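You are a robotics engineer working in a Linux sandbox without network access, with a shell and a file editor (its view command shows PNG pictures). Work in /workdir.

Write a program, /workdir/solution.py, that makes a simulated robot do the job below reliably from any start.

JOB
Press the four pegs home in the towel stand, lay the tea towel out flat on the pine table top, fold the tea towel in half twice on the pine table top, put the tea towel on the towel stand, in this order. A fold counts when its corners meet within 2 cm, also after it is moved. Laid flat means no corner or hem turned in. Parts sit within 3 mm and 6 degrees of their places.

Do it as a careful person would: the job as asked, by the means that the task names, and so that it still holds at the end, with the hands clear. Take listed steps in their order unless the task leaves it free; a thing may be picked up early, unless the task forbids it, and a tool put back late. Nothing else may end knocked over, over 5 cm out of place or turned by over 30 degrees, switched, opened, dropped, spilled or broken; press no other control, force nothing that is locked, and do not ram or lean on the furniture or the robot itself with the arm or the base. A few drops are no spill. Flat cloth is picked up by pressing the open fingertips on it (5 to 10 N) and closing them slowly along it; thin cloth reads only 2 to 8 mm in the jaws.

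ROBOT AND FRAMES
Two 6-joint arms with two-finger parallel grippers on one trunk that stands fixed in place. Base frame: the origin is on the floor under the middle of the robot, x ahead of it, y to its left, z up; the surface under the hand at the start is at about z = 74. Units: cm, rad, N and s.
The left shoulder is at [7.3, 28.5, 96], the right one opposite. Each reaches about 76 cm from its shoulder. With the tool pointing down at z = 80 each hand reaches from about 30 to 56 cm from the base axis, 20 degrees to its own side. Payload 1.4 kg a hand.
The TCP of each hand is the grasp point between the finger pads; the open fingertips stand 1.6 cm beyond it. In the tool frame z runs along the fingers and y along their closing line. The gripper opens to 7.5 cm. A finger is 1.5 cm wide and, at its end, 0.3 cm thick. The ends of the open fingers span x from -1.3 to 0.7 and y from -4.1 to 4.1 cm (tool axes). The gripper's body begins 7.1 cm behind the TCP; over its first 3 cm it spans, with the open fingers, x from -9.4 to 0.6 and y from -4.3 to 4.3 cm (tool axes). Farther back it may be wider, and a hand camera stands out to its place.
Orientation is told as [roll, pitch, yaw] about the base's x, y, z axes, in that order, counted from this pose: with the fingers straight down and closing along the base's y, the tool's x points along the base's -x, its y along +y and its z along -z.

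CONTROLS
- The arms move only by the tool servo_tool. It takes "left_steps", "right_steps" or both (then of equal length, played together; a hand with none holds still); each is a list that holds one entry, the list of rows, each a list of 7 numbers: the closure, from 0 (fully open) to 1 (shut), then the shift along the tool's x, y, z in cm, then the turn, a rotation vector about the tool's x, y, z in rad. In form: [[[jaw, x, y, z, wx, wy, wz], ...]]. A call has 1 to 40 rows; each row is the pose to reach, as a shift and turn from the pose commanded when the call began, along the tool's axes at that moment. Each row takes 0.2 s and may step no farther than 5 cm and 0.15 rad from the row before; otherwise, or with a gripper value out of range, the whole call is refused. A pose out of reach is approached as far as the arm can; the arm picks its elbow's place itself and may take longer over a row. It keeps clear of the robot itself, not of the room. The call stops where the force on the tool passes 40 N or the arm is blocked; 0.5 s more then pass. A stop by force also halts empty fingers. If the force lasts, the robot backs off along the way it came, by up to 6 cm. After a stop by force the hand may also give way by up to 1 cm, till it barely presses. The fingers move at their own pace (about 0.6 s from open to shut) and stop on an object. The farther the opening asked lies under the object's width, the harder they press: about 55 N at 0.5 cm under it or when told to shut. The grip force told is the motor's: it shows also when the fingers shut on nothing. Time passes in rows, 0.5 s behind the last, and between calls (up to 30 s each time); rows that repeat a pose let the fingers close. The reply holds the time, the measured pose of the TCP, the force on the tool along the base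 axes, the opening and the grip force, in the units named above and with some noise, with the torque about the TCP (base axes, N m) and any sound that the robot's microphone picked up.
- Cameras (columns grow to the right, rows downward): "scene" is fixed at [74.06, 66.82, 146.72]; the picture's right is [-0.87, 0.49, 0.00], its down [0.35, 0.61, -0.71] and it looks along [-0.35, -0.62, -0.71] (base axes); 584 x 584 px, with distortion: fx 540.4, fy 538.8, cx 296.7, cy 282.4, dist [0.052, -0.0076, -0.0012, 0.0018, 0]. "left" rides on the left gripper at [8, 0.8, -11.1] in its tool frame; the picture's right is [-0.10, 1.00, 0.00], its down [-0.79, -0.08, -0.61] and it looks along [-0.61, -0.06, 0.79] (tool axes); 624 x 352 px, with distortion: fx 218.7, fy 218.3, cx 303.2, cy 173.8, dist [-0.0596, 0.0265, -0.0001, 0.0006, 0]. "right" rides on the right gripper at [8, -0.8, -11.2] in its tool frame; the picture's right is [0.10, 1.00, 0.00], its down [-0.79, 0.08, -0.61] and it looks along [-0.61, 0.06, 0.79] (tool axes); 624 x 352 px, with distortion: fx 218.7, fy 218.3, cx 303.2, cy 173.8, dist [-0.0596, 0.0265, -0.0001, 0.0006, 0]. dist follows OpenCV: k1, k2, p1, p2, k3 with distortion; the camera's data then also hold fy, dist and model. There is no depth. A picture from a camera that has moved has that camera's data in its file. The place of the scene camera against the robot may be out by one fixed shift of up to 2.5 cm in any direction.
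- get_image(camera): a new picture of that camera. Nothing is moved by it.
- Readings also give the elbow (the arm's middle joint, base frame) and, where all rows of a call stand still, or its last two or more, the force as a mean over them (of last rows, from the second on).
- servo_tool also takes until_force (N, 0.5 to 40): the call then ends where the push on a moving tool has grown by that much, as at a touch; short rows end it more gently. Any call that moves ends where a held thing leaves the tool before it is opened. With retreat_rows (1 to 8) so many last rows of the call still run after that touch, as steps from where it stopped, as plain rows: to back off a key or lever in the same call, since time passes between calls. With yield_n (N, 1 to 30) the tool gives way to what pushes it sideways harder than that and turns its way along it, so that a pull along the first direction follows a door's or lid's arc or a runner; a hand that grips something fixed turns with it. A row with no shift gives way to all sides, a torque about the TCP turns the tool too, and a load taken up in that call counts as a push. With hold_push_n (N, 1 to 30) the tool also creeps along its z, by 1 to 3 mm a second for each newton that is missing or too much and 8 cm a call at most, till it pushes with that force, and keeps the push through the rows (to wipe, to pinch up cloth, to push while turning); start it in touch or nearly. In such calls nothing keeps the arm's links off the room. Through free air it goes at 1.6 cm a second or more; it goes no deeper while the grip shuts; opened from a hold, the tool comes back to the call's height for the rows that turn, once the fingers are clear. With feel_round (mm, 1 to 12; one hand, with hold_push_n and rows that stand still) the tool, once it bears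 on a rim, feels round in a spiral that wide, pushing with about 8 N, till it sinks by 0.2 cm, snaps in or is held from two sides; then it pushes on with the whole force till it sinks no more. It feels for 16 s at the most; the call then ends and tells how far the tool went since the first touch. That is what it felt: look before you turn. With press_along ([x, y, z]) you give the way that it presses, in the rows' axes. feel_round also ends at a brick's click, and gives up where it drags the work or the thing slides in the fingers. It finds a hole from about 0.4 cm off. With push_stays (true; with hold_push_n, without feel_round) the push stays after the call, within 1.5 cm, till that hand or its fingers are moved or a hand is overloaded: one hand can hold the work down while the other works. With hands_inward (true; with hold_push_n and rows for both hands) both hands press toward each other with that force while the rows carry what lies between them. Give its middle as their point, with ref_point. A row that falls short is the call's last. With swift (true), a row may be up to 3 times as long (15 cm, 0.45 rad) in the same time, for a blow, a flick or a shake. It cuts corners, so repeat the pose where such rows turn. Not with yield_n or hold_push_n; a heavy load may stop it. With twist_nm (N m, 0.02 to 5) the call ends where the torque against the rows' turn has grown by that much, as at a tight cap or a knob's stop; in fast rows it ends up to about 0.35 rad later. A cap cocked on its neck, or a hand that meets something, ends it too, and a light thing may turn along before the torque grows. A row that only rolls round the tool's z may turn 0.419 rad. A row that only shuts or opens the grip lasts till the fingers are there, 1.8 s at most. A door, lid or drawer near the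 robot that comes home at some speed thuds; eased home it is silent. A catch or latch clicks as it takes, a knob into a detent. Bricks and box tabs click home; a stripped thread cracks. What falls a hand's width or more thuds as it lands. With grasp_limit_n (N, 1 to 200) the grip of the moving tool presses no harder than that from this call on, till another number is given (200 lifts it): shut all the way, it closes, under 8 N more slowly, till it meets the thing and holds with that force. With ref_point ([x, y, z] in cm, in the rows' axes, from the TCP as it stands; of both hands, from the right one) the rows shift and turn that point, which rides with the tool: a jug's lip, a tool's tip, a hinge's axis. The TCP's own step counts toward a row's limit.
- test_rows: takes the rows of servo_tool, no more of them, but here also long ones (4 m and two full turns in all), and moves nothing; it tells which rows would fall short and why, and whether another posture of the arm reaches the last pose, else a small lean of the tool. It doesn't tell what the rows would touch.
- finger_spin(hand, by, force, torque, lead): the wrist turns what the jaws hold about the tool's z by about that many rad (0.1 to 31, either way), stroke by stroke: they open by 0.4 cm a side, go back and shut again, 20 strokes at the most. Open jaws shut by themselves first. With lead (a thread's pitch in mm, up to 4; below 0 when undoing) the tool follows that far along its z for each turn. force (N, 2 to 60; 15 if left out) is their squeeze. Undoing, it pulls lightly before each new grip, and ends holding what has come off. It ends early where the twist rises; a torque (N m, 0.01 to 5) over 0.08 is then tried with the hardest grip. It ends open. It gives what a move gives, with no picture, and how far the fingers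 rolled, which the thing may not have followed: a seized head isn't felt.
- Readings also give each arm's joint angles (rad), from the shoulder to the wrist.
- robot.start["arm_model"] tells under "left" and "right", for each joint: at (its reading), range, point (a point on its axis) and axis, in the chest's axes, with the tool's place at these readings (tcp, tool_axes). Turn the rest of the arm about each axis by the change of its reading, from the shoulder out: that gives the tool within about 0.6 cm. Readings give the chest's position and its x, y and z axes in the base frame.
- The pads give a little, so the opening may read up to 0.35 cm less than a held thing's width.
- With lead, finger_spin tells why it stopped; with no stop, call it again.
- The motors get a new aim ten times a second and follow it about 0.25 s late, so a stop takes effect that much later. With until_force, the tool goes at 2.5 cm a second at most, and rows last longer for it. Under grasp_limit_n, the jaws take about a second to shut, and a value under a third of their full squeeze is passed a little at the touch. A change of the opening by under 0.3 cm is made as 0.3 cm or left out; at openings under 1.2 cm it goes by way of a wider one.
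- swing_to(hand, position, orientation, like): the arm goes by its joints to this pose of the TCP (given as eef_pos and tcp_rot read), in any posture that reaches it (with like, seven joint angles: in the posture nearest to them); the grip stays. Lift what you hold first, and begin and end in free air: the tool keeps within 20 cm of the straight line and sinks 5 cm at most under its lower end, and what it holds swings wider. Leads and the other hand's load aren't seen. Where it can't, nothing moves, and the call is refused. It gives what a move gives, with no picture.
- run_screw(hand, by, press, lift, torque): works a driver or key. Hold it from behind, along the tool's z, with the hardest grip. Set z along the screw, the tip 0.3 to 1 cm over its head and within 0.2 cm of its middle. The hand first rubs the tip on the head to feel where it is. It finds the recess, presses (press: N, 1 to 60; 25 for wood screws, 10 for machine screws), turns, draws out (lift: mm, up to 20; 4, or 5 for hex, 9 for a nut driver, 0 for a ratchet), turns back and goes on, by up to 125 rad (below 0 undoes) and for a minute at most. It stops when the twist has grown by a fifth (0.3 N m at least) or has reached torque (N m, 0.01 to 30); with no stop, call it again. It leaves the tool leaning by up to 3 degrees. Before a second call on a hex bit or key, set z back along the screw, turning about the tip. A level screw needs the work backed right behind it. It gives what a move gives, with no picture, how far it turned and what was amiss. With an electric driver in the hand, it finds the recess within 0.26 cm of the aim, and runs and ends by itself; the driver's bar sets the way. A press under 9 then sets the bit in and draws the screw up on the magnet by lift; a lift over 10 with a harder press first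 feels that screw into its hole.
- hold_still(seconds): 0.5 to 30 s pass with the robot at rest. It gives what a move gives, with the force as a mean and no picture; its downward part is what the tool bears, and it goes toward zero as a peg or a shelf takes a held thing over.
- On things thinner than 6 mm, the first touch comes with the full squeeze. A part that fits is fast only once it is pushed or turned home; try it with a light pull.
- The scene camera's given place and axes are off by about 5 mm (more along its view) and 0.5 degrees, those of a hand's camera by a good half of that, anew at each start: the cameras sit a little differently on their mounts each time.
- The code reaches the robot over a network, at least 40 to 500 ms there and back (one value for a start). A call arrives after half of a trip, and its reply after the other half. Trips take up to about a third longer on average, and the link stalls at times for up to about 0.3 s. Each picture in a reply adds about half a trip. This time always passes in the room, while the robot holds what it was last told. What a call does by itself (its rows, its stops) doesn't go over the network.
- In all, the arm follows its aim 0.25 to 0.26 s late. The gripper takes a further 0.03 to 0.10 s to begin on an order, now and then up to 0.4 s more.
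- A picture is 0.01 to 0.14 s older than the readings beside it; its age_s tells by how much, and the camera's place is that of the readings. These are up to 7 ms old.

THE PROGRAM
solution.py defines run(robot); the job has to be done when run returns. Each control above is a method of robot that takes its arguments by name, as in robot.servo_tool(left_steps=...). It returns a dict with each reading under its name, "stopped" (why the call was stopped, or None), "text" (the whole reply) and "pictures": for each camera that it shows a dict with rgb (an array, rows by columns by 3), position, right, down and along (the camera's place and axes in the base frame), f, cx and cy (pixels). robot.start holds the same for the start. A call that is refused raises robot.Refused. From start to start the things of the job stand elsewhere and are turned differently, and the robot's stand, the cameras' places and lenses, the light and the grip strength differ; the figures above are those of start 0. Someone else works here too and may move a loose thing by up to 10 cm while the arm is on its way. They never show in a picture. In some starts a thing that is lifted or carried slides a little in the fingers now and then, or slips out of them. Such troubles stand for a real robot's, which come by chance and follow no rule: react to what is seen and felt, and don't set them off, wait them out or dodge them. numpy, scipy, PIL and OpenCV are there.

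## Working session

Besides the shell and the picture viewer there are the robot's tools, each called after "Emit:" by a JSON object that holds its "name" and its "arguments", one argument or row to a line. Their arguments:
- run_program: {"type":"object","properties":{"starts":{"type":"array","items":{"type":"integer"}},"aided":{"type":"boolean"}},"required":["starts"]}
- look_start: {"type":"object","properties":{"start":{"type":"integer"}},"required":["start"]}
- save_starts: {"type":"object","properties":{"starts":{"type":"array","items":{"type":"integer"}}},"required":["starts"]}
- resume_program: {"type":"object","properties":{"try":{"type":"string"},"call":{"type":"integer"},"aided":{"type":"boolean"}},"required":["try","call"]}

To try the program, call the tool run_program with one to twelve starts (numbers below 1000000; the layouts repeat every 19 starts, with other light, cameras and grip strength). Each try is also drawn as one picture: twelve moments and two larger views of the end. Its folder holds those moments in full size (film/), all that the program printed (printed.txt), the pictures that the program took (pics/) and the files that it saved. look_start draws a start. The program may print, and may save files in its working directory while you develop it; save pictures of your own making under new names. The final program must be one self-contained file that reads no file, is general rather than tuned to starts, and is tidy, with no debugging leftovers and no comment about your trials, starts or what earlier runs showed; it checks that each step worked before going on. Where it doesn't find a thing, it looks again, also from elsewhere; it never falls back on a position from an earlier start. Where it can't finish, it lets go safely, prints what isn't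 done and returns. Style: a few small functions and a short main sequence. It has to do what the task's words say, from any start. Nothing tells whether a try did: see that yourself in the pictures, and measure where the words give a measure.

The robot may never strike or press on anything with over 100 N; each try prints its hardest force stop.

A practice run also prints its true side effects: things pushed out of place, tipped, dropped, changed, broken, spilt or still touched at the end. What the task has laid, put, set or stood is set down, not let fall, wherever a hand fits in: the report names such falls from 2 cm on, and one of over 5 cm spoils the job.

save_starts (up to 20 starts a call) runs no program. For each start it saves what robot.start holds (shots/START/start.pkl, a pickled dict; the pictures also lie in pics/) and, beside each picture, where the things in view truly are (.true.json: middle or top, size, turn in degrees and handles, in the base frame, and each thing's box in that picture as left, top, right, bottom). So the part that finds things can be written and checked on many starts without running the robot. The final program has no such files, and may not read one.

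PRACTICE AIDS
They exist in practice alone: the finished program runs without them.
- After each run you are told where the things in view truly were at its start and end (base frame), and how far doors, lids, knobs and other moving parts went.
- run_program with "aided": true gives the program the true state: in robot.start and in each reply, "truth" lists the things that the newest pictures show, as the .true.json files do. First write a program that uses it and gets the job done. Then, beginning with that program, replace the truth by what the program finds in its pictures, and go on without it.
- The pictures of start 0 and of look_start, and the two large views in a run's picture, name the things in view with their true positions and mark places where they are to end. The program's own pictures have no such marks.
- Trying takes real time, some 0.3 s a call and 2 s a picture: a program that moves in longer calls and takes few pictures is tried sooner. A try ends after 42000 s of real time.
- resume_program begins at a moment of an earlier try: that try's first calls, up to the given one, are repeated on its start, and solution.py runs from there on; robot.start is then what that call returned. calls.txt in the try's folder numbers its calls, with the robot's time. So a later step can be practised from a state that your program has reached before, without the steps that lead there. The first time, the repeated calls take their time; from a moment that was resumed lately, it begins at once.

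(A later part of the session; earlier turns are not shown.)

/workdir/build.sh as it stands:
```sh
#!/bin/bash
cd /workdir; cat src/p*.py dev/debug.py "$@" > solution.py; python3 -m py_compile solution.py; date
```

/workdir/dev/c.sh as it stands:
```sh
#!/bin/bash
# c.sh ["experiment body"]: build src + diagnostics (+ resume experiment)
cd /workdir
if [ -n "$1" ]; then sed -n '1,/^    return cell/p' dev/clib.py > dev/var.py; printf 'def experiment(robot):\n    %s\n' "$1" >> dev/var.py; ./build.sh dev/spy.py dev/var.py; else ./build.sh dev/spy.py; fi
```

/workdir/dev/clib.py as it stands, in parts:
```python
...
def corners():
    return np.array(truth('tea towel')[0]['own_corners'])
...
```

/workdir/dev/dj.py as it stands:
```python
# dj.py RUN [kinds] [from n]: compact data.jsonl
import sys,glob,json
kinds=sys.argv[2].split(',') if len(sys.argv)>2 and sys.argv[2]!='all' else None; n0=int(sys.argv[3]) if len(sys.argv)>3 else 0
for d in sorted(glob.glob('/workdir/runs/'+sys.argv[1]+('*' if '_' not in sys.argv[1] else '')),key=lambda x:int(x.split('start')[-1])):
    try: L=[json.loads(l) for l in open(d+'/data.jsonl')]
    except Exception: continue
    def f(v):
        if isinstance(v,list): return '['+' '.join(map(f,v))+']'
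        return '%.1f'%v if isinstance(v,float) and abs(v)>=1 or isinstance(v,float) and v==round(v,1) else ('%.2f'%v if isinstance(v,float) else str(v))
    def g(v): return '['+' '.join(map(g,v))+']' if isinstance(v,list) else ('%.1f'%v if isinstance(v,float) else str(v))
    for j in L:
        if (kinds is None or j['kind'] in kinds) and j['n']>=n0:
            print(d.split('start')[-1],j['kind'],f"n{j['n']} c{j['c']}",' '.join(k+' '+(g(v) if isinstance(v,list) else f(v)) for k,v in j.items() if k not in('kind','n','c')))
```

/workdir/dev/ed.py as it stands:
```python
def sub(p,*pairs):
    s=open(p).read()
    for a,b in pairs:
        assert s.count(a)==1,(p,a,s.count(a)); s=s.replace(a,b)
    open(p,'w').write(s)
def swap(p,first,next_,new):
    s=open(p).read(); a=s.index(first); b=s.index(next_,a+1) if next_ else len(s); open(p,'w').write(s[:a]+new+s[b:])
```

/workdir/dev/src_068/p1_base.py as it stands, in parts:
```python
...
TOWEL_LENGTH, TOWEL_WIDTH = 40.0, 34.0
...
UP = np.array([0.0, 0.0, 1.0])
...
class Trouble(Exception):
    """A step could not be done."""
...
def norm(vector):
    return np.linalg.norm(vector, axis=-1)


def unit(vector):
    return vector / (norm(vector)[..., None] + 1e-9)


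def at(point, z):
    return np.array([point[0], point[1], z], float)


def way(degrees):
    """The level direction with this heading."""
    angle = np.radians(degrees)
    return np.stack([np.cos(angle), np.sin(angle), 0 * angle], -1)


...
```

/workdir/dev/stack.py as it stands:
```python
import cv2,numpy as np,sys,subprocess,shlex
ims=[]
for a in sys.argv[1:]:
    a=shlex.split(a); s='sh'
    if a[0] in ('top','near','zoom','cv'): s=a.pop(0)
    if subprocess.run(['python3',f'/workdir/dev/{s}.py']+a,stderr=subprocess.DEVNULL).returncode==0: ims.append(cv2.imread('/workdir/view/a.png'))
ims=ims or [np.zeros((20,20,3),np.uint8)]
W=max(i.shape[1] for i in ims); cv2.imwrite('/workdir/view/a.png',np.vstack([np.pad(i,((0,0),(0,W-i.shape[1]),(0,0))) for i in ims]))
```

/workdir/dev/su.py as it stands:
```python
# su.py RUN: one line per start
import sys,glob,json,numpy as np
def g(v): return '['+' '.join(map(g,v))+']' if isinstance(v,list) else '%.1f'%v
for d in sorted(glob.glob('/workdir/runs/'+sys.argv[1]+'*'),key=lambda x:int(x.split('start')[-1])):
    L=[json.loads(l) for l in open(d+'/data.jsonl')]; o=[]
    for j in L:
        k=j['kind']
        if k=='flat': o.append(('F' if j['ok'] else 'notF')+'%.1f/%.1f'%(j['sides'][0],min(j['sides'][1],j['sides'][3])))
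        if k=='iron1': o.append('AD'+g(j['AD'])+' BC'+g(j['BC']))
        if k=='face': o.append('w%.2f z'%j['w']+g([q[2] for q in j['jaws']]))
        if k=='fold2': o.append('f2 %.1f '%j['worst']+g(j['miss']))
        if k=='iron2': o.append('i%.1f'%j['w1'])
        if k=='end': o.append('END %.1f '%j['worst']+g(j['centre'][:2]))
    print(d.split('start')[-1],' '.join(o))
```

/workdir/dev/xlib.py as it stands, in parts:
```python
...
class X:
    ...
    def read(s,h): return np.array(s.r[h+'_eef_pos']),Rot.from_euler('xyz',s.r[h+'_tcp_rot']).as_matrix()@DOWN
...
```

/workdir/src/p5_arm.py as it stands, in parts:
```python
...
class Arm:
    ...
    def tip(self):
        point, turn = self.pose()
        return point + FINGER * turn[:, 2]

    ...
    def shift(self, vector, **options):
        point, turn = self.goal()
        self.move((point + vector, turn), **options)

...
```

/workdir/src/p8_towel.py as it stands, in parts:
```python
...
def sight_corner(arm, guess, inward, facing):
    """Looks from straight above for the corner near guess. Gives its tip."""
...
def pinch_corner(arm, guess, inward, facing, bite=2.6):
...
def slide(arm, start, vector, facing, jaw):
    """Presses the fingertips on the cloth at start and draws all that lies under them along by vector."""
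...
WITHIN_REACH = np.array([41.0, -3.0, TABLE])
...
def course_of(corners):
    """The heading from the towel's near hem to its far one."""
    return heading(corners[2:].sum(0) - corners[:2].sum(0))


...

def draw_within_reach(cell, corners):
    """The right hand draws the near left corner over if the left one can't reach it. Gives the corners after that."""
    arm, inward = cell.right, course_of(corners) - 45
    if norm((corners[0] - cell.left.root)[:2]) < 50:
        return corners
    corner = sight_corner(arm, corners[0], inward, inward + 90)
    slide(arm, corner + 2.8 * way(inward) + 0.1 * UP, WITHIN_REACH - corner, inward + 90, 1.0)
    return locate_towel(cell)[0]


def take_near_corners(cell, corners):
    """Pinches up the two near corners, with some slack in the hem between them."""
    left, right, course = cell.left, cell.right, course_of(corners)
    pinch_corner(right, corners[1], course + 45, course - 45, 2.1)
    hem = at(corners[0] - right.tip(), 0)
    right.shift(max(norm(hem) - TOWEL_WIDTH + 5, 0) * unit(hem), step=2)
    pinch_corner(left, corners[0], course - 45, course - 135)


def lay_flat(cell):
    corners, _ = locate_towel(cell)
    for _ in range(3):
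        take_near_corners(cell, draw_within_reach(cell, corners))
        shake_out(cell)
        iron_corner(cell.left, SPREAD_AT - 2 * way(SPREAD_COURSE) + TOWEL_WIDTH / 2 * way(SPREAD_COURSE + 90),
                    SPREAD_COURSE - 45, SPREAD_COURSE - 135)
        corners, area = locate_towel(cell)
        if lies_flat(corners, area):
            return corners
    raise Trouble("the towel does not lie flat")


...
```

Emit:
{"name": "run_program", "arguments": {
  "starts": [44,47,49,42,50,51,52,53,54,55,56,58],
  "aided": true
}}

```text
start 44: the program ran to its end; ended at 427 s after 351 calls; force stops 0; side effects: none; picture: runs/097_start44/film.png
truly, at the start (base frame, cm): towel stand middle [50.0, 33.9, 74.8], turned -97.0 degrees; pine peg middle [35.8, -19.5, 77.4], turned -89.0 degrees; pine peg middle [35.9, -24.7, 77.4], turned -89.0 degrees; pine peg middle [36.0, -29.9, 77.4], turned -89.0 degrees; pine peg middle [36.0, -35.1, 77.4], turned -89.0 degrees; tea towel middle [58.4, -30.1, 75.2], its own corners [[44.1, -16.2, 74.1], [46.0, -40.5, 74.1], [71.2, -42.8, 74.1], [70.9, -19.5, 74.1]], 48% lying open; pine table top top [69.5, 40.0, 74.0], turned -90.0 degrees; towel stand top [50.0, 33.9, 75.7], turned -97.0 degrees; peg tray middle [35.9, -27.3, 74.6], turned -89.0 degrees
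truly, at the end (base frame, cm): towel stand middle [49.4, 33.7, 74.8], turned -96.0 degrees; pine peg middle [60.4, 20.4, 77.5], turned -35.0 degrees; pine peg middle [62.9, 44.7, 77.5], turned -2.0 degrees; pine peg middle [38.5, 47.1, 77.5], turned 19.0 degrees; pine peg middle [36.1, 22.8, 77.5], turned -8.0 degrees; tea towel middle [66.0, -1.3, 75.2], its own corners [[41.1, -2.0, 74.1], [66.5, 6.9, 74.1], [69.3, 7.1, 74.1], [78.9, 7.2, 74.1]], 34% lying open; pine table top top [69.5, 40.0, 74.0], turned -90.0 degrees; towel stand top [49.4, 33.7, 75.7], turned -96.0 degrees; peg tray middle [39.9, -31.8, 74.6], turned -34.0 degrees
<run_path>.Trouble: right hand out of reach, approached as far as the arm can: row 1 (row 1: joint 4 at its end (1 is at the shoulder); short by 4.1 c
real s 638

start 47: the program ran to its end; ended at 404 s after 315 calls; force stops 0; side effects: none; picture: runs/097_start47/film.png
truly, at the start (base frame, cm): towel stand middle [50.0, 35.6, 74.8], turned -95.0 degrees; pine peg middle [37.8, -24.1, 77.4], turned -89.0 degrees; pine peg middle [37.9, -29.3, 77.4], turned -89.0 degrees; pine peg middle [38.0, -34.5, 77.4], turned -89.0 degrees; pine peg middle [38.1, -39.7, 77.4], turned -89.0 degrees; tea towel middle [58.4, -30.0, 75.2], its own corners [[44.1, -16.1, 74.1], [46.0, -40.4, 74.1], [71.2, -42.7, 74.1], [70.9, -19.5, 74.1]], 48% lying open; pine table top top [69.5, 40.0, 74.0], turned -90.0 degrees; towel stand top [50.0, 35.6, 75.7], turned -95.0 degrees; peg tray middle [38.0, -31.9, 74.6], turned -89.0 degrees
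truly, at the end (base frame, cm): towel stand middle [49.9, 35.6, 74.8], turned -95.0 degrees; pine peg middle [63.2, 46.6, 77.5], turned 0.0 degrees; pine peg middle [38.9, 48.9, 77.5], turned 17.0 degrees; pine peg middle [60.9, 22.3, 77.5], turned -6.0 degrees; pine peg middle [36.6, 24.6, 77.5], turned -1.0 degrees; tea towel middle [67.5, 2.3, 74.8], its own corners [[40.5, -2.8, 74.2], [69.4, -4.0, 74.1], [78.8, 1.0, 74.1], [75.9, 3.1, 74.6]], 46% lying open; pine table top top [69.5, 40.0, 74.0], turned -90.0 degrees; towel stand top [49.9, 35.6, 75.7], turned -95.0 degrees
<run_path>.Trouble: a corner of the towel is not to be seen
real s 582

start 49: the program ran to its end; ended at 388 s after 311 calls; force stops 0; side effects: none; picture: runs/097_start49/film.png
truly, at the start (base frame, cm): towel stand middle [51.5, 37.4, 74.8], turned -100.0 degrees; pine peg middle [36.8, -21.0, 77.4], turned -94.0 degrees; pine peg middle [36.4, -26.2, 77.4], turned -94.0 degrees; pine peg middle [36.1, -31.4, 77.4], turned -94.0 degrees; pine peg middle [35.8, -36.5, 77.4], turned -94.0 degrees; tea towel middle [58.4, -30.1, 75.2], its own corners [[44.1, -16.2, 74.1], [46.0, -40.5, 74.1], [71.2, -42.8, 74.1], [70.9, -19.5, 74.1]], 48% lying open; pine table top top [69.5, 40.0, 74.0], turned -90.0 degrees; towel stand top [51.5, 37.4, 75.7], turned -100.0 degrees; peg tray middle [36.3, -28.8, 74.6], turned -94.0 degrees
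truly, at the end (base frame, cm): towel stand middle [51.4, 37.3, 74.8], turned -101.0 degrees; pine peg middle [41.7, 51.6, 77.5], turned 13.0 degrees; pine peg middle [65.7, 47.1, 77.5], turned -4.0 degrees; pine peg middle [61.2, 23.1, 77.5], turned -20.0 degrees; pine peg middle [37.1, 27.6, 77.5], turned 3.0 degrees; tea towel middle [66.7, -0.1, 75.4], its own corners [[42.0, -1.7, 76.0], [68.8, 13.0, 74.1], [67.8, 7.2, 74.1], [78.2, 10.7, 74.1]], 36% lying open; pine table top top [69.5, 40.0, 74.0], turned -90.0 degrees; towel stand top [51.4, 37.3, 75.7], turned -101.0 degrees; peg tray middle [41.2, -33.7, 74.6], turned -34.0 degrees
<run_path>.Trouble: stopped in row 2 (right hand): the arm was blocked; the commanded pose is now the measured one
real s 563

start 42: the program ran to its end; ended at 587 s after 326 calls; force stops 0; side effects: none; picture: runs/097_start42/film.png
truly, at the start (base frame, cm): towel stand middle [52.1, 24.2, 74.8], turned -116.0 degrees; pine peg middle [36.4, -20.9, 77.4], turned -86.0 degrees; pine peg middle [36.8, -26.1, 77.4], turned -86.0 degrees; pine peg middle [37.2, -31.3, 77.4], turned -86.0 degrees; pine peg middle [37.5, -36.5, 77.4], turned -86.0 degrees; tea towel middle [58.4, -30.1, 75.2], its own corners [[44.1, -16.2, 74.1], [46.0, -40.5, 74.1], [71.2, -42.8, 74.1], [70.9, -19.5, 74.1]], 48% lying open; pine table top top [69.5, 40.0, 74.0], turned -90.0 degrees; towel stand top [52.1, 24.2, 75.7], turned -116.0 degrees; peg tray middle [37.0, -28.7, 74.6], turned -86.0 degrees
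truly, at the end (base frame, cm): towel stand middle [52.1, 24.2, 74.8], turned -116.0 degrees; pine peg middle [35.7, 18.6, 77.5], turned -41.0 degrees; pine peg middle [46.5, 40.5, 77.5], turned 2.0 degrees; pine peg middle [68.4, 29.8, 77.5], turned -2.0 degrees; pine peg middle [57.7, 7.9, 77.5], turned -12.0 degrees; tea towel middle [66.1, 0.0, 74.9], its own corners [[40.2, -1.9, 74.4], [64.6, 0.2, 74.1], [68.6, 4.6, 74.1], [75.6, 13.4, 74.1]], 37% lying open; pine table top top [69.5, 40.0, 74.0], turned -90.0 degrees; towel stand top [52.1, 24.2, 75.7], turned -116.0 degrees; peg tray middle [40.9, -32.8, 74.6], turned -33.0 degrees
<run_path>.Trouble: right hand out of reach, approached as far as the arm can: row 1 (row 1: joint 4 at its end (1 is at the shoulder); short by 3.6 c
real s 803

start 50: the program ran to its end; ended at 435 s after 318 calls; force stops 0; side effects: none; picture: runs/097_start50/film.png
truly, at the start (base frame, cm): towel stand middle [51.6, 34.6, 74.8], turned -71.0 degrees; pine peg middle [36.3, -24.1, 77.4], turned -87.0 degrees; pine peg middle [36.5, -29.3, 77.4], turned -87.0 degrees; pine peg middle [36.7, -34.5, 77.4], turned -87.0 degrees; pine peg middle [37.0, -39.7, 77.4], turned -87.0 degrees; tea towel middle [58.4, -30.1, 75.2], its own corners [[44.1, -16.2, 74.1], [46.0, -40.5, 74.1], [71.2, -42.8, 74.1], [70.9, -19.5, 74.1]], 48% lying open; pine table top top [69.5, 40.0, 74.0], turned -90.0 degrees; towel stand top [51.6, 34.6, 75.7], turned -71.0 degrees; peg tray middle [36.6, -31.9, 74.6], turned -87.0 degrees
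truly, at the end (base frame, cm): towel stand middle [51.3, 34.6, 74.8], turned -72.0 degrees; pine peg middle [59.0, 50.0, 77.5], turned 5.0 degrees; pine peg middle [35.8, 42.4, 77.5], turned 15.0 degrees; pine peg middle [66.7, 26.8, 77.5], turned 4.0 degrees; pine peg middle [43.4, 19.2, 77.5], turned -5.0 degrees; tea towel middle [65.6, -0.1, 74.9], its own corners [[40.0, -3.2, 74.1], [59.3, 1.4, 74.1], [70.5, 3.2, 74.1], [74.8, 13.1, 74.1]], 37% lying open; pine table top top [69.5, 40.0, 74.0], turned -90.0 degrees; towel stand top [51.3, 34.6, 75.7], turned -72.0 degrees; peg tray middle [44.3, -34.9, 74.6], turned -34.0 degrees
<run_path>.Trouble: a corner of the towel is not to be seen
real s 610

start 51: the program ran to its end; ended at 425 s after 317 calls; force stops 0; side effects: none; picture: runs/097_start51/film.png
truly, at the start (base frame, cm): towel stand middle [51.1, 26.8, 74.8], turned -111.0 degrees; pine peg middle [37.1, -19.8, 77.4], turned -92.0 degrees; pine peg middle [36.9, -25.0, 77.4], turned -92.0 degrees; pine peg middle [36.7, -30.2, 77.4], turned -92.0 degrees; pine peg middle [36.5, -35.4, 77.4], turned -92.0 degrees; tea towel middle [58.4, -30.1, 75.2], its own corners [[44.1, -16.2, 74.1], [46.0, -40.5, 74.1], [71.2, -42.8, 74.1], [70.9, -19.5, 74.1]], 48% lying open; pine table top top [69.5, 40.0, 74.0], turned -90.0 degrees; towel stand top [51.1, 26.8, 75.7], turned -111.0 degrees; peg tray middle [36.8, -27.6, 74.6], turned -92.0 degrees
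truly, at the end (base frame, cm): towel stand middle [50.9, 26.8, 74.8], turned -111.0 degrees; pine peg middle [66.8, 33.7, 77.5], turned -19.0 degrees; pine peg middle [44.0, 42.6, 77.5], turned 1.0 degrees; pine peg middle [35.1, 19.9, 77.5], turned -31.0 degrees; pine peg middle [57.8, 11.0, 77.5], turned -12.0 degrees; tea towel middle [66.5, 0.2, 75.2], its own corners [[41.4, -1.9, 74.1], [65.7, 9.0, 74.1], [63.8, 3.7, 74.1], [77.7, 13.2, 74.1]], 34% lying open; pine table top top [69.5, 40.0, 74.0], turned -90.0 degrees; towel stand top [50.9, 26.8, 75.7], turned -111.0 degrees; peg tray middle [40.0, -32.2, 74.6], turned -33.0 degrees
<run_path>.Trouble: a corner of the towel is not to be seen
real s 596

start 52: the program ran to its end; ended at 410 s after 309 calls; force stops 0; side effects: none; picture: runs/097_start52/film.png
truly, at the start (base frame, cm): towel stand middle [52.2, 27.8, 74.8], turned -106.0 degrees; pine peg middle [36.8, -23.6, 77.4], turned -91.0 degrees; pine peg middle [36.7, -28.8, 77.4], turned -91.0 degrees; pine peg middle [36.6, -34.0, 77.4], turned -91.0 degrees; pine peg middle [36.5, -39.2, 77.4], turned -91.0 degrees; tea towel middle [58.4, -30.1, 75.2], its own corners [[44.1, -16.2, 74.1], [46.0, -40.5, 74.1], [71.2, -42.8, 74.1], [70.9, -19.5, 74.1]], 48% lying open; pine table top top [69.5, 40.0, 74.0], turned -90.0 degrees; towel stand top [52.2, 27.8, 75.7], turned -106.0 degrees; peg tray middle [36.6, -31.4, 74.6], turned -91.0 degrees
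truly, at the end (base frame, cm): towel stand middle [51.8, 27.8, 74.8], turned -106.0 degrees; pine peg middle [60.3, 12.7, 77.5], turned -36.0 degrees; pine peg middle [66.9, 36.2, 77.5], turned -10.0 degrees; pine peg middle [43.4, 42.8, 77.5], turned 24.0 degrees; pine peg middle [36.7, 19.4, 77.5], turned -9.0 degrees; tea towel middle [67.0, 0.1, 74.8], its own corners [[40.4, -1.9, 74.3], [66.2, 13.5, 74.4], [75.1, -5.6, 74.1], [76.0, 15.1, 74.1]], 47% lying open; pine table top top [69.5, 40.0, 74.0], turned -90.0 degrees; towel stand top [51.8, 27.8, 75.7], turned -106.0 degrees; peg tray middle [43.0, -33.7, 74.6], turned -34.0 degrees
<run_path>.Trouble: right hand out of reach, approached as far as the arm can: row 1 (row 1: joint 4 at its end (1 is at the shoulder); short by 2.9 c
real s 599

start 53: the program ran to its end; ended at 484 s after 324 calls; force stops 0; side effects: none; picture: runs/097_start53/film.png
truly, at the start (base frame, cm): towel stand middle [51.7, 41.1, 74.8], turned -104.0 degrees; pine peg middle [36.8, -19.1, 77.4], turned -89.0 degrees; pine peg middle [36.9, -24.3, 77.4], turned -89.0 degrees; pine peg middle [36.9, -29.5, 77.4], turned -89.0 degrees; pine peg middle [37.0, -34.7, 77.4], turned -89.0 degrees; tea towel middle [58.4, -30.1, 75.2], its own corners [[44.1, -16.2, 74.1], [46.0, -40.5, 74.1], [71.2, -42.8, 74.1], [70.9, -19.5, 74.1]], 48% lying open; pine table top top [69.5, 40.0, 74.0], turned -90.0 degrees; towel stand top [51.7, 41.1, 75.7], turned -104.0 degrees; peg tray middle [36.9, -26.9, 74.6], turned -89.0 degrees
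truly, at the end (base frame, cm): towel stand middle [51.6, 41.1, 74.8], turned -104.0 degrees; pine peg middle [42.7, 55.9, 77.5], turned 15.0 degrees; pine peg middle [66.5, 49.9, 77.5], turned 2.0 degrees; pine peg middle [60.4, 26.3, 77.5], turned -17.0 degrees; pine peg middle [36.7, 32.3, 77.5], turned 8.0 degrees; tea towel middle [68.0, 1.4, 74.6], its own corners [[41.3, -2.8, 74.4], [64.6, 16.3, 74.1], [83.9, 4.9, 74.1], [77.4, 6.5, 74.1]], 50% lying open; pine table top top [69.5, 40.0, 74.0], turned -90.0 degrees; towel stand top [51.6, 41.1, 75.7], turned -104.0 degrees; peg tray middle [40.2, -32.5, 74.6], turned -34.0 degrees
<run_path>.Trouble: right hand out of reach, approached as far as the arm can: row 1 (row 1: joint 4 at its end (1 is at the shoulder); short by 4.0 c
real s 671

start 54: the program ran to its end; ended at 529 s after 305 calls; force stops 0; side effects: none; picture: runs/097_start54/film.png
truly, at the start (base frame, cm): towel stand middle [49.5, 39.2, 74.8], turned -81.0 degrees; pine peg middle [36.6, -23.7, 77.4], turned -91.0 degrees; pine peg middle [36.5, -28.9, 77.4], turned -91.0 degrees; pine peg middle [36.4, -34.1, 77.4], turned -91.0 degrees; pine peg middle [36.3, -39.3, 77.4], turned -91.0 degrees; tea towel middle [58.4, -30.1, 75.2], its own corners [[44.1, -16.2, 74.1], [46.0, -40.5, 74.1], [71.2, -42.8, 74.1], [70.9, -19.5, 74.1]], 48% lying open; pine table top top [69.5, 40.0, 74.0], turned -90.0 degrees; towel stand top [49.5, 39.2, 75.7], turned -81.0 degrees; peg tray middle [36.4, -31.5, 74.6], turned -91.0 degrees
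truly, at the end (base frame, cm): towel stand middle [49.5, 39.1, 74.8], turned -81.0 degrees; pine peg middle [35.6, 49.3, 77.5], turned 14.0 degrees; pine peg middle [59.7, 53.1, 77.5], turned 12.0 degrees; pine peg middle [63.4, 28.9, 77.5], turned 1.0 degrees; pine peg middle [39.3, 25.2, 77.5], turned 3.0 degrees; tea towel middle [69.0, 3.3, 74.5], its own corners [[42.2, -2.8, 75.4], [72.7, 3.7, 74.2], [93.4, 6.5, 74.4], [77.3, -2.5, 74.1]], 46% lying open; pine table top top [69.5, 40.0, 74.0], turned -90.0 degrees; towel stand top [49.5, 39.1, 75.7], turned -81.0 degrees; peg tray middle [43.6, -34.8, 74.6], turned -34.0 degrees
<run_path>.Trouble: right hand out of reach, approached as far as the arm can: row 1 (row 1: joint 4 at its end (1 is at the shoulder); short by 2.1 c
real s 674

start 55: the program ran to its end; ended at 463 s after 296 calls; force stops 0; side effects: none; picture: runs/097_start55/film.png
truly, at the start (base frame, cm): towel stand middle [49.2, 34.2, 74.8], turned -74.0 degrees; pine peg middle [37.0, -23.4, 77.4], turned -89.0 degrees; pine peg middle [37.1, -28.6, 77.4], turned -89.0 degrees; pine peg middle [37.1, -33.8, 77.4], turned -89.0 degrees; pine peg middle [37.2, -39.0, 77.4], turned -89.0 degrees; tea towel middle [58.4, -30.1, 75.2], its own corners [[44.1, -16.2, 74.1], [46.0, -40.5, 74.1], [71.2, -42.8, 74.1], [70.9, -19.5, 74.1]], 48% lying open; pine table top top [69.5, 40.0, 74.0], turned -90.0 degrees; towel stand top [49.2, 34.2, 75.7], turned -74.0 degrees; peg tray middle [37.1, -31.2, 74.6], turned -89.0 degrees
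truly, at the end (base frame, cm): towel stand middle [49.1, 34.2, 74.8], turned -74.0 degrees; pine peg middle [34.0, 42.6, 77.5], turned 8.0 degrees; pine peg middle [57.6, 49.3, 77.6], turned 10.0 degrees; pine peg middle [64.2, 25.7, 77.5], turned 7.0 degrees; pine peg middle [40.7, 19.1, 77.5], turned -6.0 degrees; tea towel middle [68.1, 3.4, 74.7], its own corners [[41.4, -2.7, 74.2], [71.5, -6.9, 74.3], [84.7, 2.1, 74.1], [79.4, 0.8, 74.1]], 44% lying open; pine table top top [69.5, 40.0, 74.0], turned -90.0 degrees; towel stand top [49.1, 34.2, 75.7], turned -74.0 degrees; peg tray middle [43.1, -34.4, 74.6], turned -34.0 degrees
<run_path>.Trouble: right hand out of reach, approached as far as the arm can: row 1 (row 1: joint 4 at its end (1 is at the shoulder); short by 1.2 c
real s 650

start 56: the program ran to its end; ended at 409 s after 313 calls; force stops 0; side effects: none; picture: runs/097_start56/film.png
truly, at the start (base frame, cm): towel stand middle [51.1, 36.0, 74.8], turned -68.0 degrees; pine peg middle [37.5, -20.9, 77.4], turned -89.0 degrees; pine peg middle [37.6, -26.1, 77.4], turned -89.0 degrees; pine peg middle [37.7, -31.3, 77.4], turned -89.0 degrees; pine peg middle [37.8, -36.5, 77.4], turned -89.0 degrees; tea towel middle [58.4, -30.1, 75.2], its own corners [[44.1, -16.2, 74.1], [46.0, -40.5, 74.1], [71.2, -42.8, 74.1], [70.9, -19.5, 74.1]], 48% lying open; pine table top top [69.5, 40.0, 74.0], turned -90.0 degrees; towel stand top [51.1, 36.0, 75.7], turned -68.0 degrees; peg tray middle [37.7, -28.7, 74.6], turned -89.0 degrees
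truly, at the end (base frame, cm): towel stand middle [51.0, 35.9, 74.8], turned -68.0 degrees; pine peg middle [35.0, 42.6, 77.5], turned 3.0 degrees; pine peg middle [57.7, 51.8, 77.5], turned 6.0 degrees; pine peg middle [66.9, 29.2, 77.5], turned -1.0 degrees; pine peg middle [44.3, 20.0, 77.5], turned -4.0 degrees; tea towel middle [68.1, 2.6, 75.0], its own corners [[42.3, -1.4, 74.2], [68.7, 7.6, 74.1], [68.2, 2.4, 74.1], [69.5, 18.1, 74.1]], 42% lying open; pine table top top [69.5, 40.0, 74.0], turned -90.0 degrees; towel stand top [51.0, 35.9, 75.7], turned -68.0 degrees; peg tray middle [41.3, -33.2, 74.6], turned -33.0 degrees
<run_path>.Trouble: right hand out of reach, approached as far as the arm can: row 1 (row 1: joint 4 at its end (1 is at the shoulder); short by 2.9 c
real s 584

start 58: the program ran to its end; ended at 432 s after 334 calls; force stops 0; side effects: none; picture: runs/097_start58/film.png
truly, at the start (base frame, cm): towel stand middle [51.6, 34.0, 74.8], turned -111.0 degrees; pine peg middle [37.6, -23.8, 77.4], turned -94.0 degrees; pine peg middle [37.2, -29.0, 77.4], turned -94.0 degrees; pine peg middle [36.9, -34.2, 77.4], turned -94.0 degrees; pine peg middle [36.5, -39.4, 77.4], turned -94.0 degrees; tea towel middle [58.4, -30.1, 75.2], its own corners [[44.1, -16.2, 74.1], [46.0, -40.5, 74.1], [71.2, -42.8, 74.1], [70.9, -19.5, 74.1]], 48% lying open; pine table top top [69.5, 40.0, 74.0], turned -90.0 degrees; towel stand top [51.6, 34.0, 75.7], turned -111.0 degrees; peg tray middle [37.1, -31.6, 74.6], turned -94.0 degrees
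truly, at the end (base frame, cm): towel stand middle [51.0, 33.8, 74.8], turned -111.0 degrees; pine peg middle [66.8, 40.9, 77.5], turned -10.0 degrees; pine peg middle [44.0, 49.6, 77.5], turned 13.0 degrees; pine peg middle [58.0, 18.0, 77.5], turned -6.0 degrees; tea towel middle [68.1, 3.1, 74.8], its own corners [[41.7, -2.1, 74.1], [70.2, 2.4, 75.8], [84.6, 11.8, 74.1], [74.2, 11.4, 74.1]], 46% lying open; pine table top top [69.5, 40.0, 74.0], turned -90.0 degrees; peg tray middle [44.6, -35.3, 74.6], turned -35.0 degrees
<run_path>.Trouble: right hand out of reach, approached as far as the arm can: row 1 (row 1: joint 4 at its end (1 is at the shoulder); short by 3.6 c
real s 608
```

```bash
cd /workdir; python3 dev/su.py 097; grep "REGRIP\|RETRY\|>.Trouble\|Error" runs/097*/log.txt | cut -c10-130
```

```text
42 AD[-37.8 -7.6 0.3] BC[-4.8 -3.5 0.0] notF24.5/6.0
44 AD[-38.9 -1.1 0.0] BC[-2.8 0.4 0.0] notF26.9/2.8
47 AD[-35.9 1.6 -0.4] BC[-10.2 -2.9 0.0] notF28.9/10.7
49 AD[-38.0 -4.6 1.9] BC[2.2 5.5 0.0] notF30.6/5.9
50 AD[-37.4 -8.7 0.0] BC[-11.3 0.6 0.0] notF19.8/11.3
51 AD[-38.6 -7.2 0.0] BC[3.0 4.8 0.0] notF26.6/5.6
52 AD[-38.4 -9.2 0.2] BC[-4.7 20.5 0.3] notF30.1/21.1
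53 AD[-37.2 -1.6 0.3] BC[-16.5 15.2 0.0] notF30.1/22.4
54 AD[-34.4 7.0 1.3] BC[-20.8 1.6 -0.2] notF31.2/20.9
55 AD[-37.9 4.5 0.1] BC[-14.8 -6.1 0.2] notF30.4/16.0
56 AD[-30.7 -13.4 0.1] BC[1.6 5.0 0.0] notF27.9/5.2
58 AD[-34.6 -6.5 0.0] BC[-16.0 -6.2 1.7] notF28.9/17.3
start42/log.txt:<run_path>.Trouble: right hand out of reach, approached as far as the arm can: row 1 (row 1: joint 4 at i
start44/log.txt:<run_path>.Trouble: right hand out of reach, approached as far as the arm can: row 1 (row 1: joint 4 at i
start47/log.txt:<run_path>.Trouble: a corner of the towel is not to be seen
start49/log.txt:<run_path>.Trouble: stopped in row 2 (right hand): the arm was blocked; the commanded pose is now the mea
start50/log.txt:<run_path>.Trouble: a corner of the towel is not to be seen
start51/log.txt:<run_path>.Trouble: a corner of the towel is not to be seen
start52/log.txt:<run_path>.Trouble: right hand out of reach, approached as far as the arm can: row 1 (row 1: joint 4 at i
start53/log.txt:<run_path>.Trouble: right hand out of reach, approached as far as the arm can: row 1 (row 1: joint 4 at i
start54/log.txt:<run_path>.Trouble: right hand out of reach, approached as far as the arm can: row 1 (row 1: joint 4 at i
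start55/log.txt:<run_path>.Trouble: right hand out of reach, approached as far as the arm can: row 1 (row 1: joint 4 at i
start56/log.txt:<run_path>.Trouble: right hand out of reach, approached as far as the arm can: row 1 (row 1: joint 4 at i
start58/log.txt:<run_path>.Trouble: right hand out of reach, approached as far as the arm can: row 1 (row 1: joint 4 at i
```

```bash
cd /workdir; python3 dev/dj.py 097_start44 corner,slide,pinch,flat | cut -c1-200 | head -12; python3 dev/stack.py "097_start44 67,69,71,74 300 full" >/dev/null
```

```text
44 corner n70 c260 which A inward -50 found [44.4 -16.3] true [[-0.2 -0.2 0.1]]
44 slide n71 c267 asked [-3.4 13.3] went [[-3.9 13.1 0.0] [-5.2 3.5 0.0] [0.0 0.0 0.0] [3.0 0.2 0.0]]
44 corner n73 c272 which B inward 31 found None true [[0.6 4.5 0.1]]
44 corner n74 c275 which B inward 31 found [40.7 -37.0] true [[0.1 -0.0 0.1]]
44 pinch n77 c284 side right w 0.0 jaws [[-0.6 0.3 1.7]] at [[0.1 -0.5 -0.9]] roll 3.1 tilt 0 open 2.9
44 corner n78 c287 which B inward 31 found None true [[1.4 4.4 0.1]]
44 corner n79 c290 which B inward 31 found [41.4 -36.6] true [[0.0 -0.1 0.1]]
44 pinch n82 c299 side right w 0.0 jaws [[-0.7 0.3 1.6]] at [[0.2 -0.5 -0.9]] roll 3.3 tilt 0 open 3.1
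44 corner n83 c302 which B inward 31 found None true [[2.2 4.3 0.1]]
44 corner n84 c305 which B inward 31 found [42.1 -36.3] true [[0.1 -0.2 0.1]]
44 pinch n87 c314 side right w 0.21 jaws [[-0.8 0.2 1.4]] at [[0.3 -0.7 -0.6]] roll 3.4 tilt 0 open 3.4
44 corner n88 c318 which A inward -59 found [40.5 -3.6] true [[-0.5 -0.3 0.2]]
```

View /workdir/view/a.png

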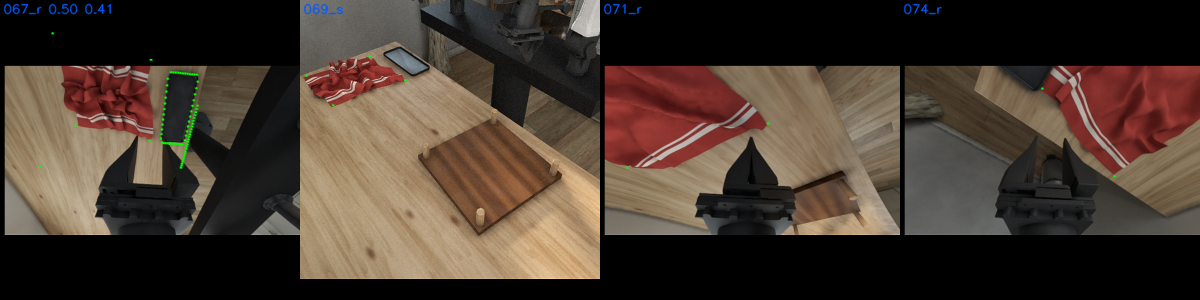

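```bash
cd /workdir; cat > /tmp/e.py <<'EOF'
exec(open('dev/ed.py').read())
T='src/p8_towel.py'
swap(T,"def draw_within_reach","def lay_flat",'''def draw_within_reach(arm, corner, inward):
    """Draws a corner that is too far off to be pinched closer to the arm. Gives its new place."""
    for inset in (3.6, 4.6, 5.6):
        slide(arm, corner + inset * way(inward) + 0.1 * UP, WITHIN_REACH - corner, inward, 1.0)
        with contextlib.suppress(Trouble):
            return sight_corner(arm, WITHIN_REACH, inward, inward - 90)
    raise Trouble("a corner of the towel could not be drawn within reach")


def take_near_corners(cell, corners):
    """Pinches up the two near corners, with some slack in the hem between them."""
    left, right, course, corner = cell.left, cell.right, course_of(corners), corners[0]
    far_off = norm((corner - left.root)[:2]) > 50
    pinch_corner(right, corners[1], course + 45, course - 45, 2.1)
    hem = at((WITHIN_REACH if far_off else corner) - right.tip(), 0)
    right.shift(max(norm(hem) - TOWEL_WIDTH + 5, 0) * unit(hem), step=2)
    pinch_corner(left, draw_within_reach(left, corner, course - 45) if far_off else corner, course - 45, course - 135)


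''')
sub(T,("take_near_corners(cell, draw_within_reach(cell, corners))","take_near_corners(cell, corners)"))
EOF
python3 /tmp/e.py; dev/c.sh
```

```text
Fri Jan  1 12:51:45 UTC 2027
```

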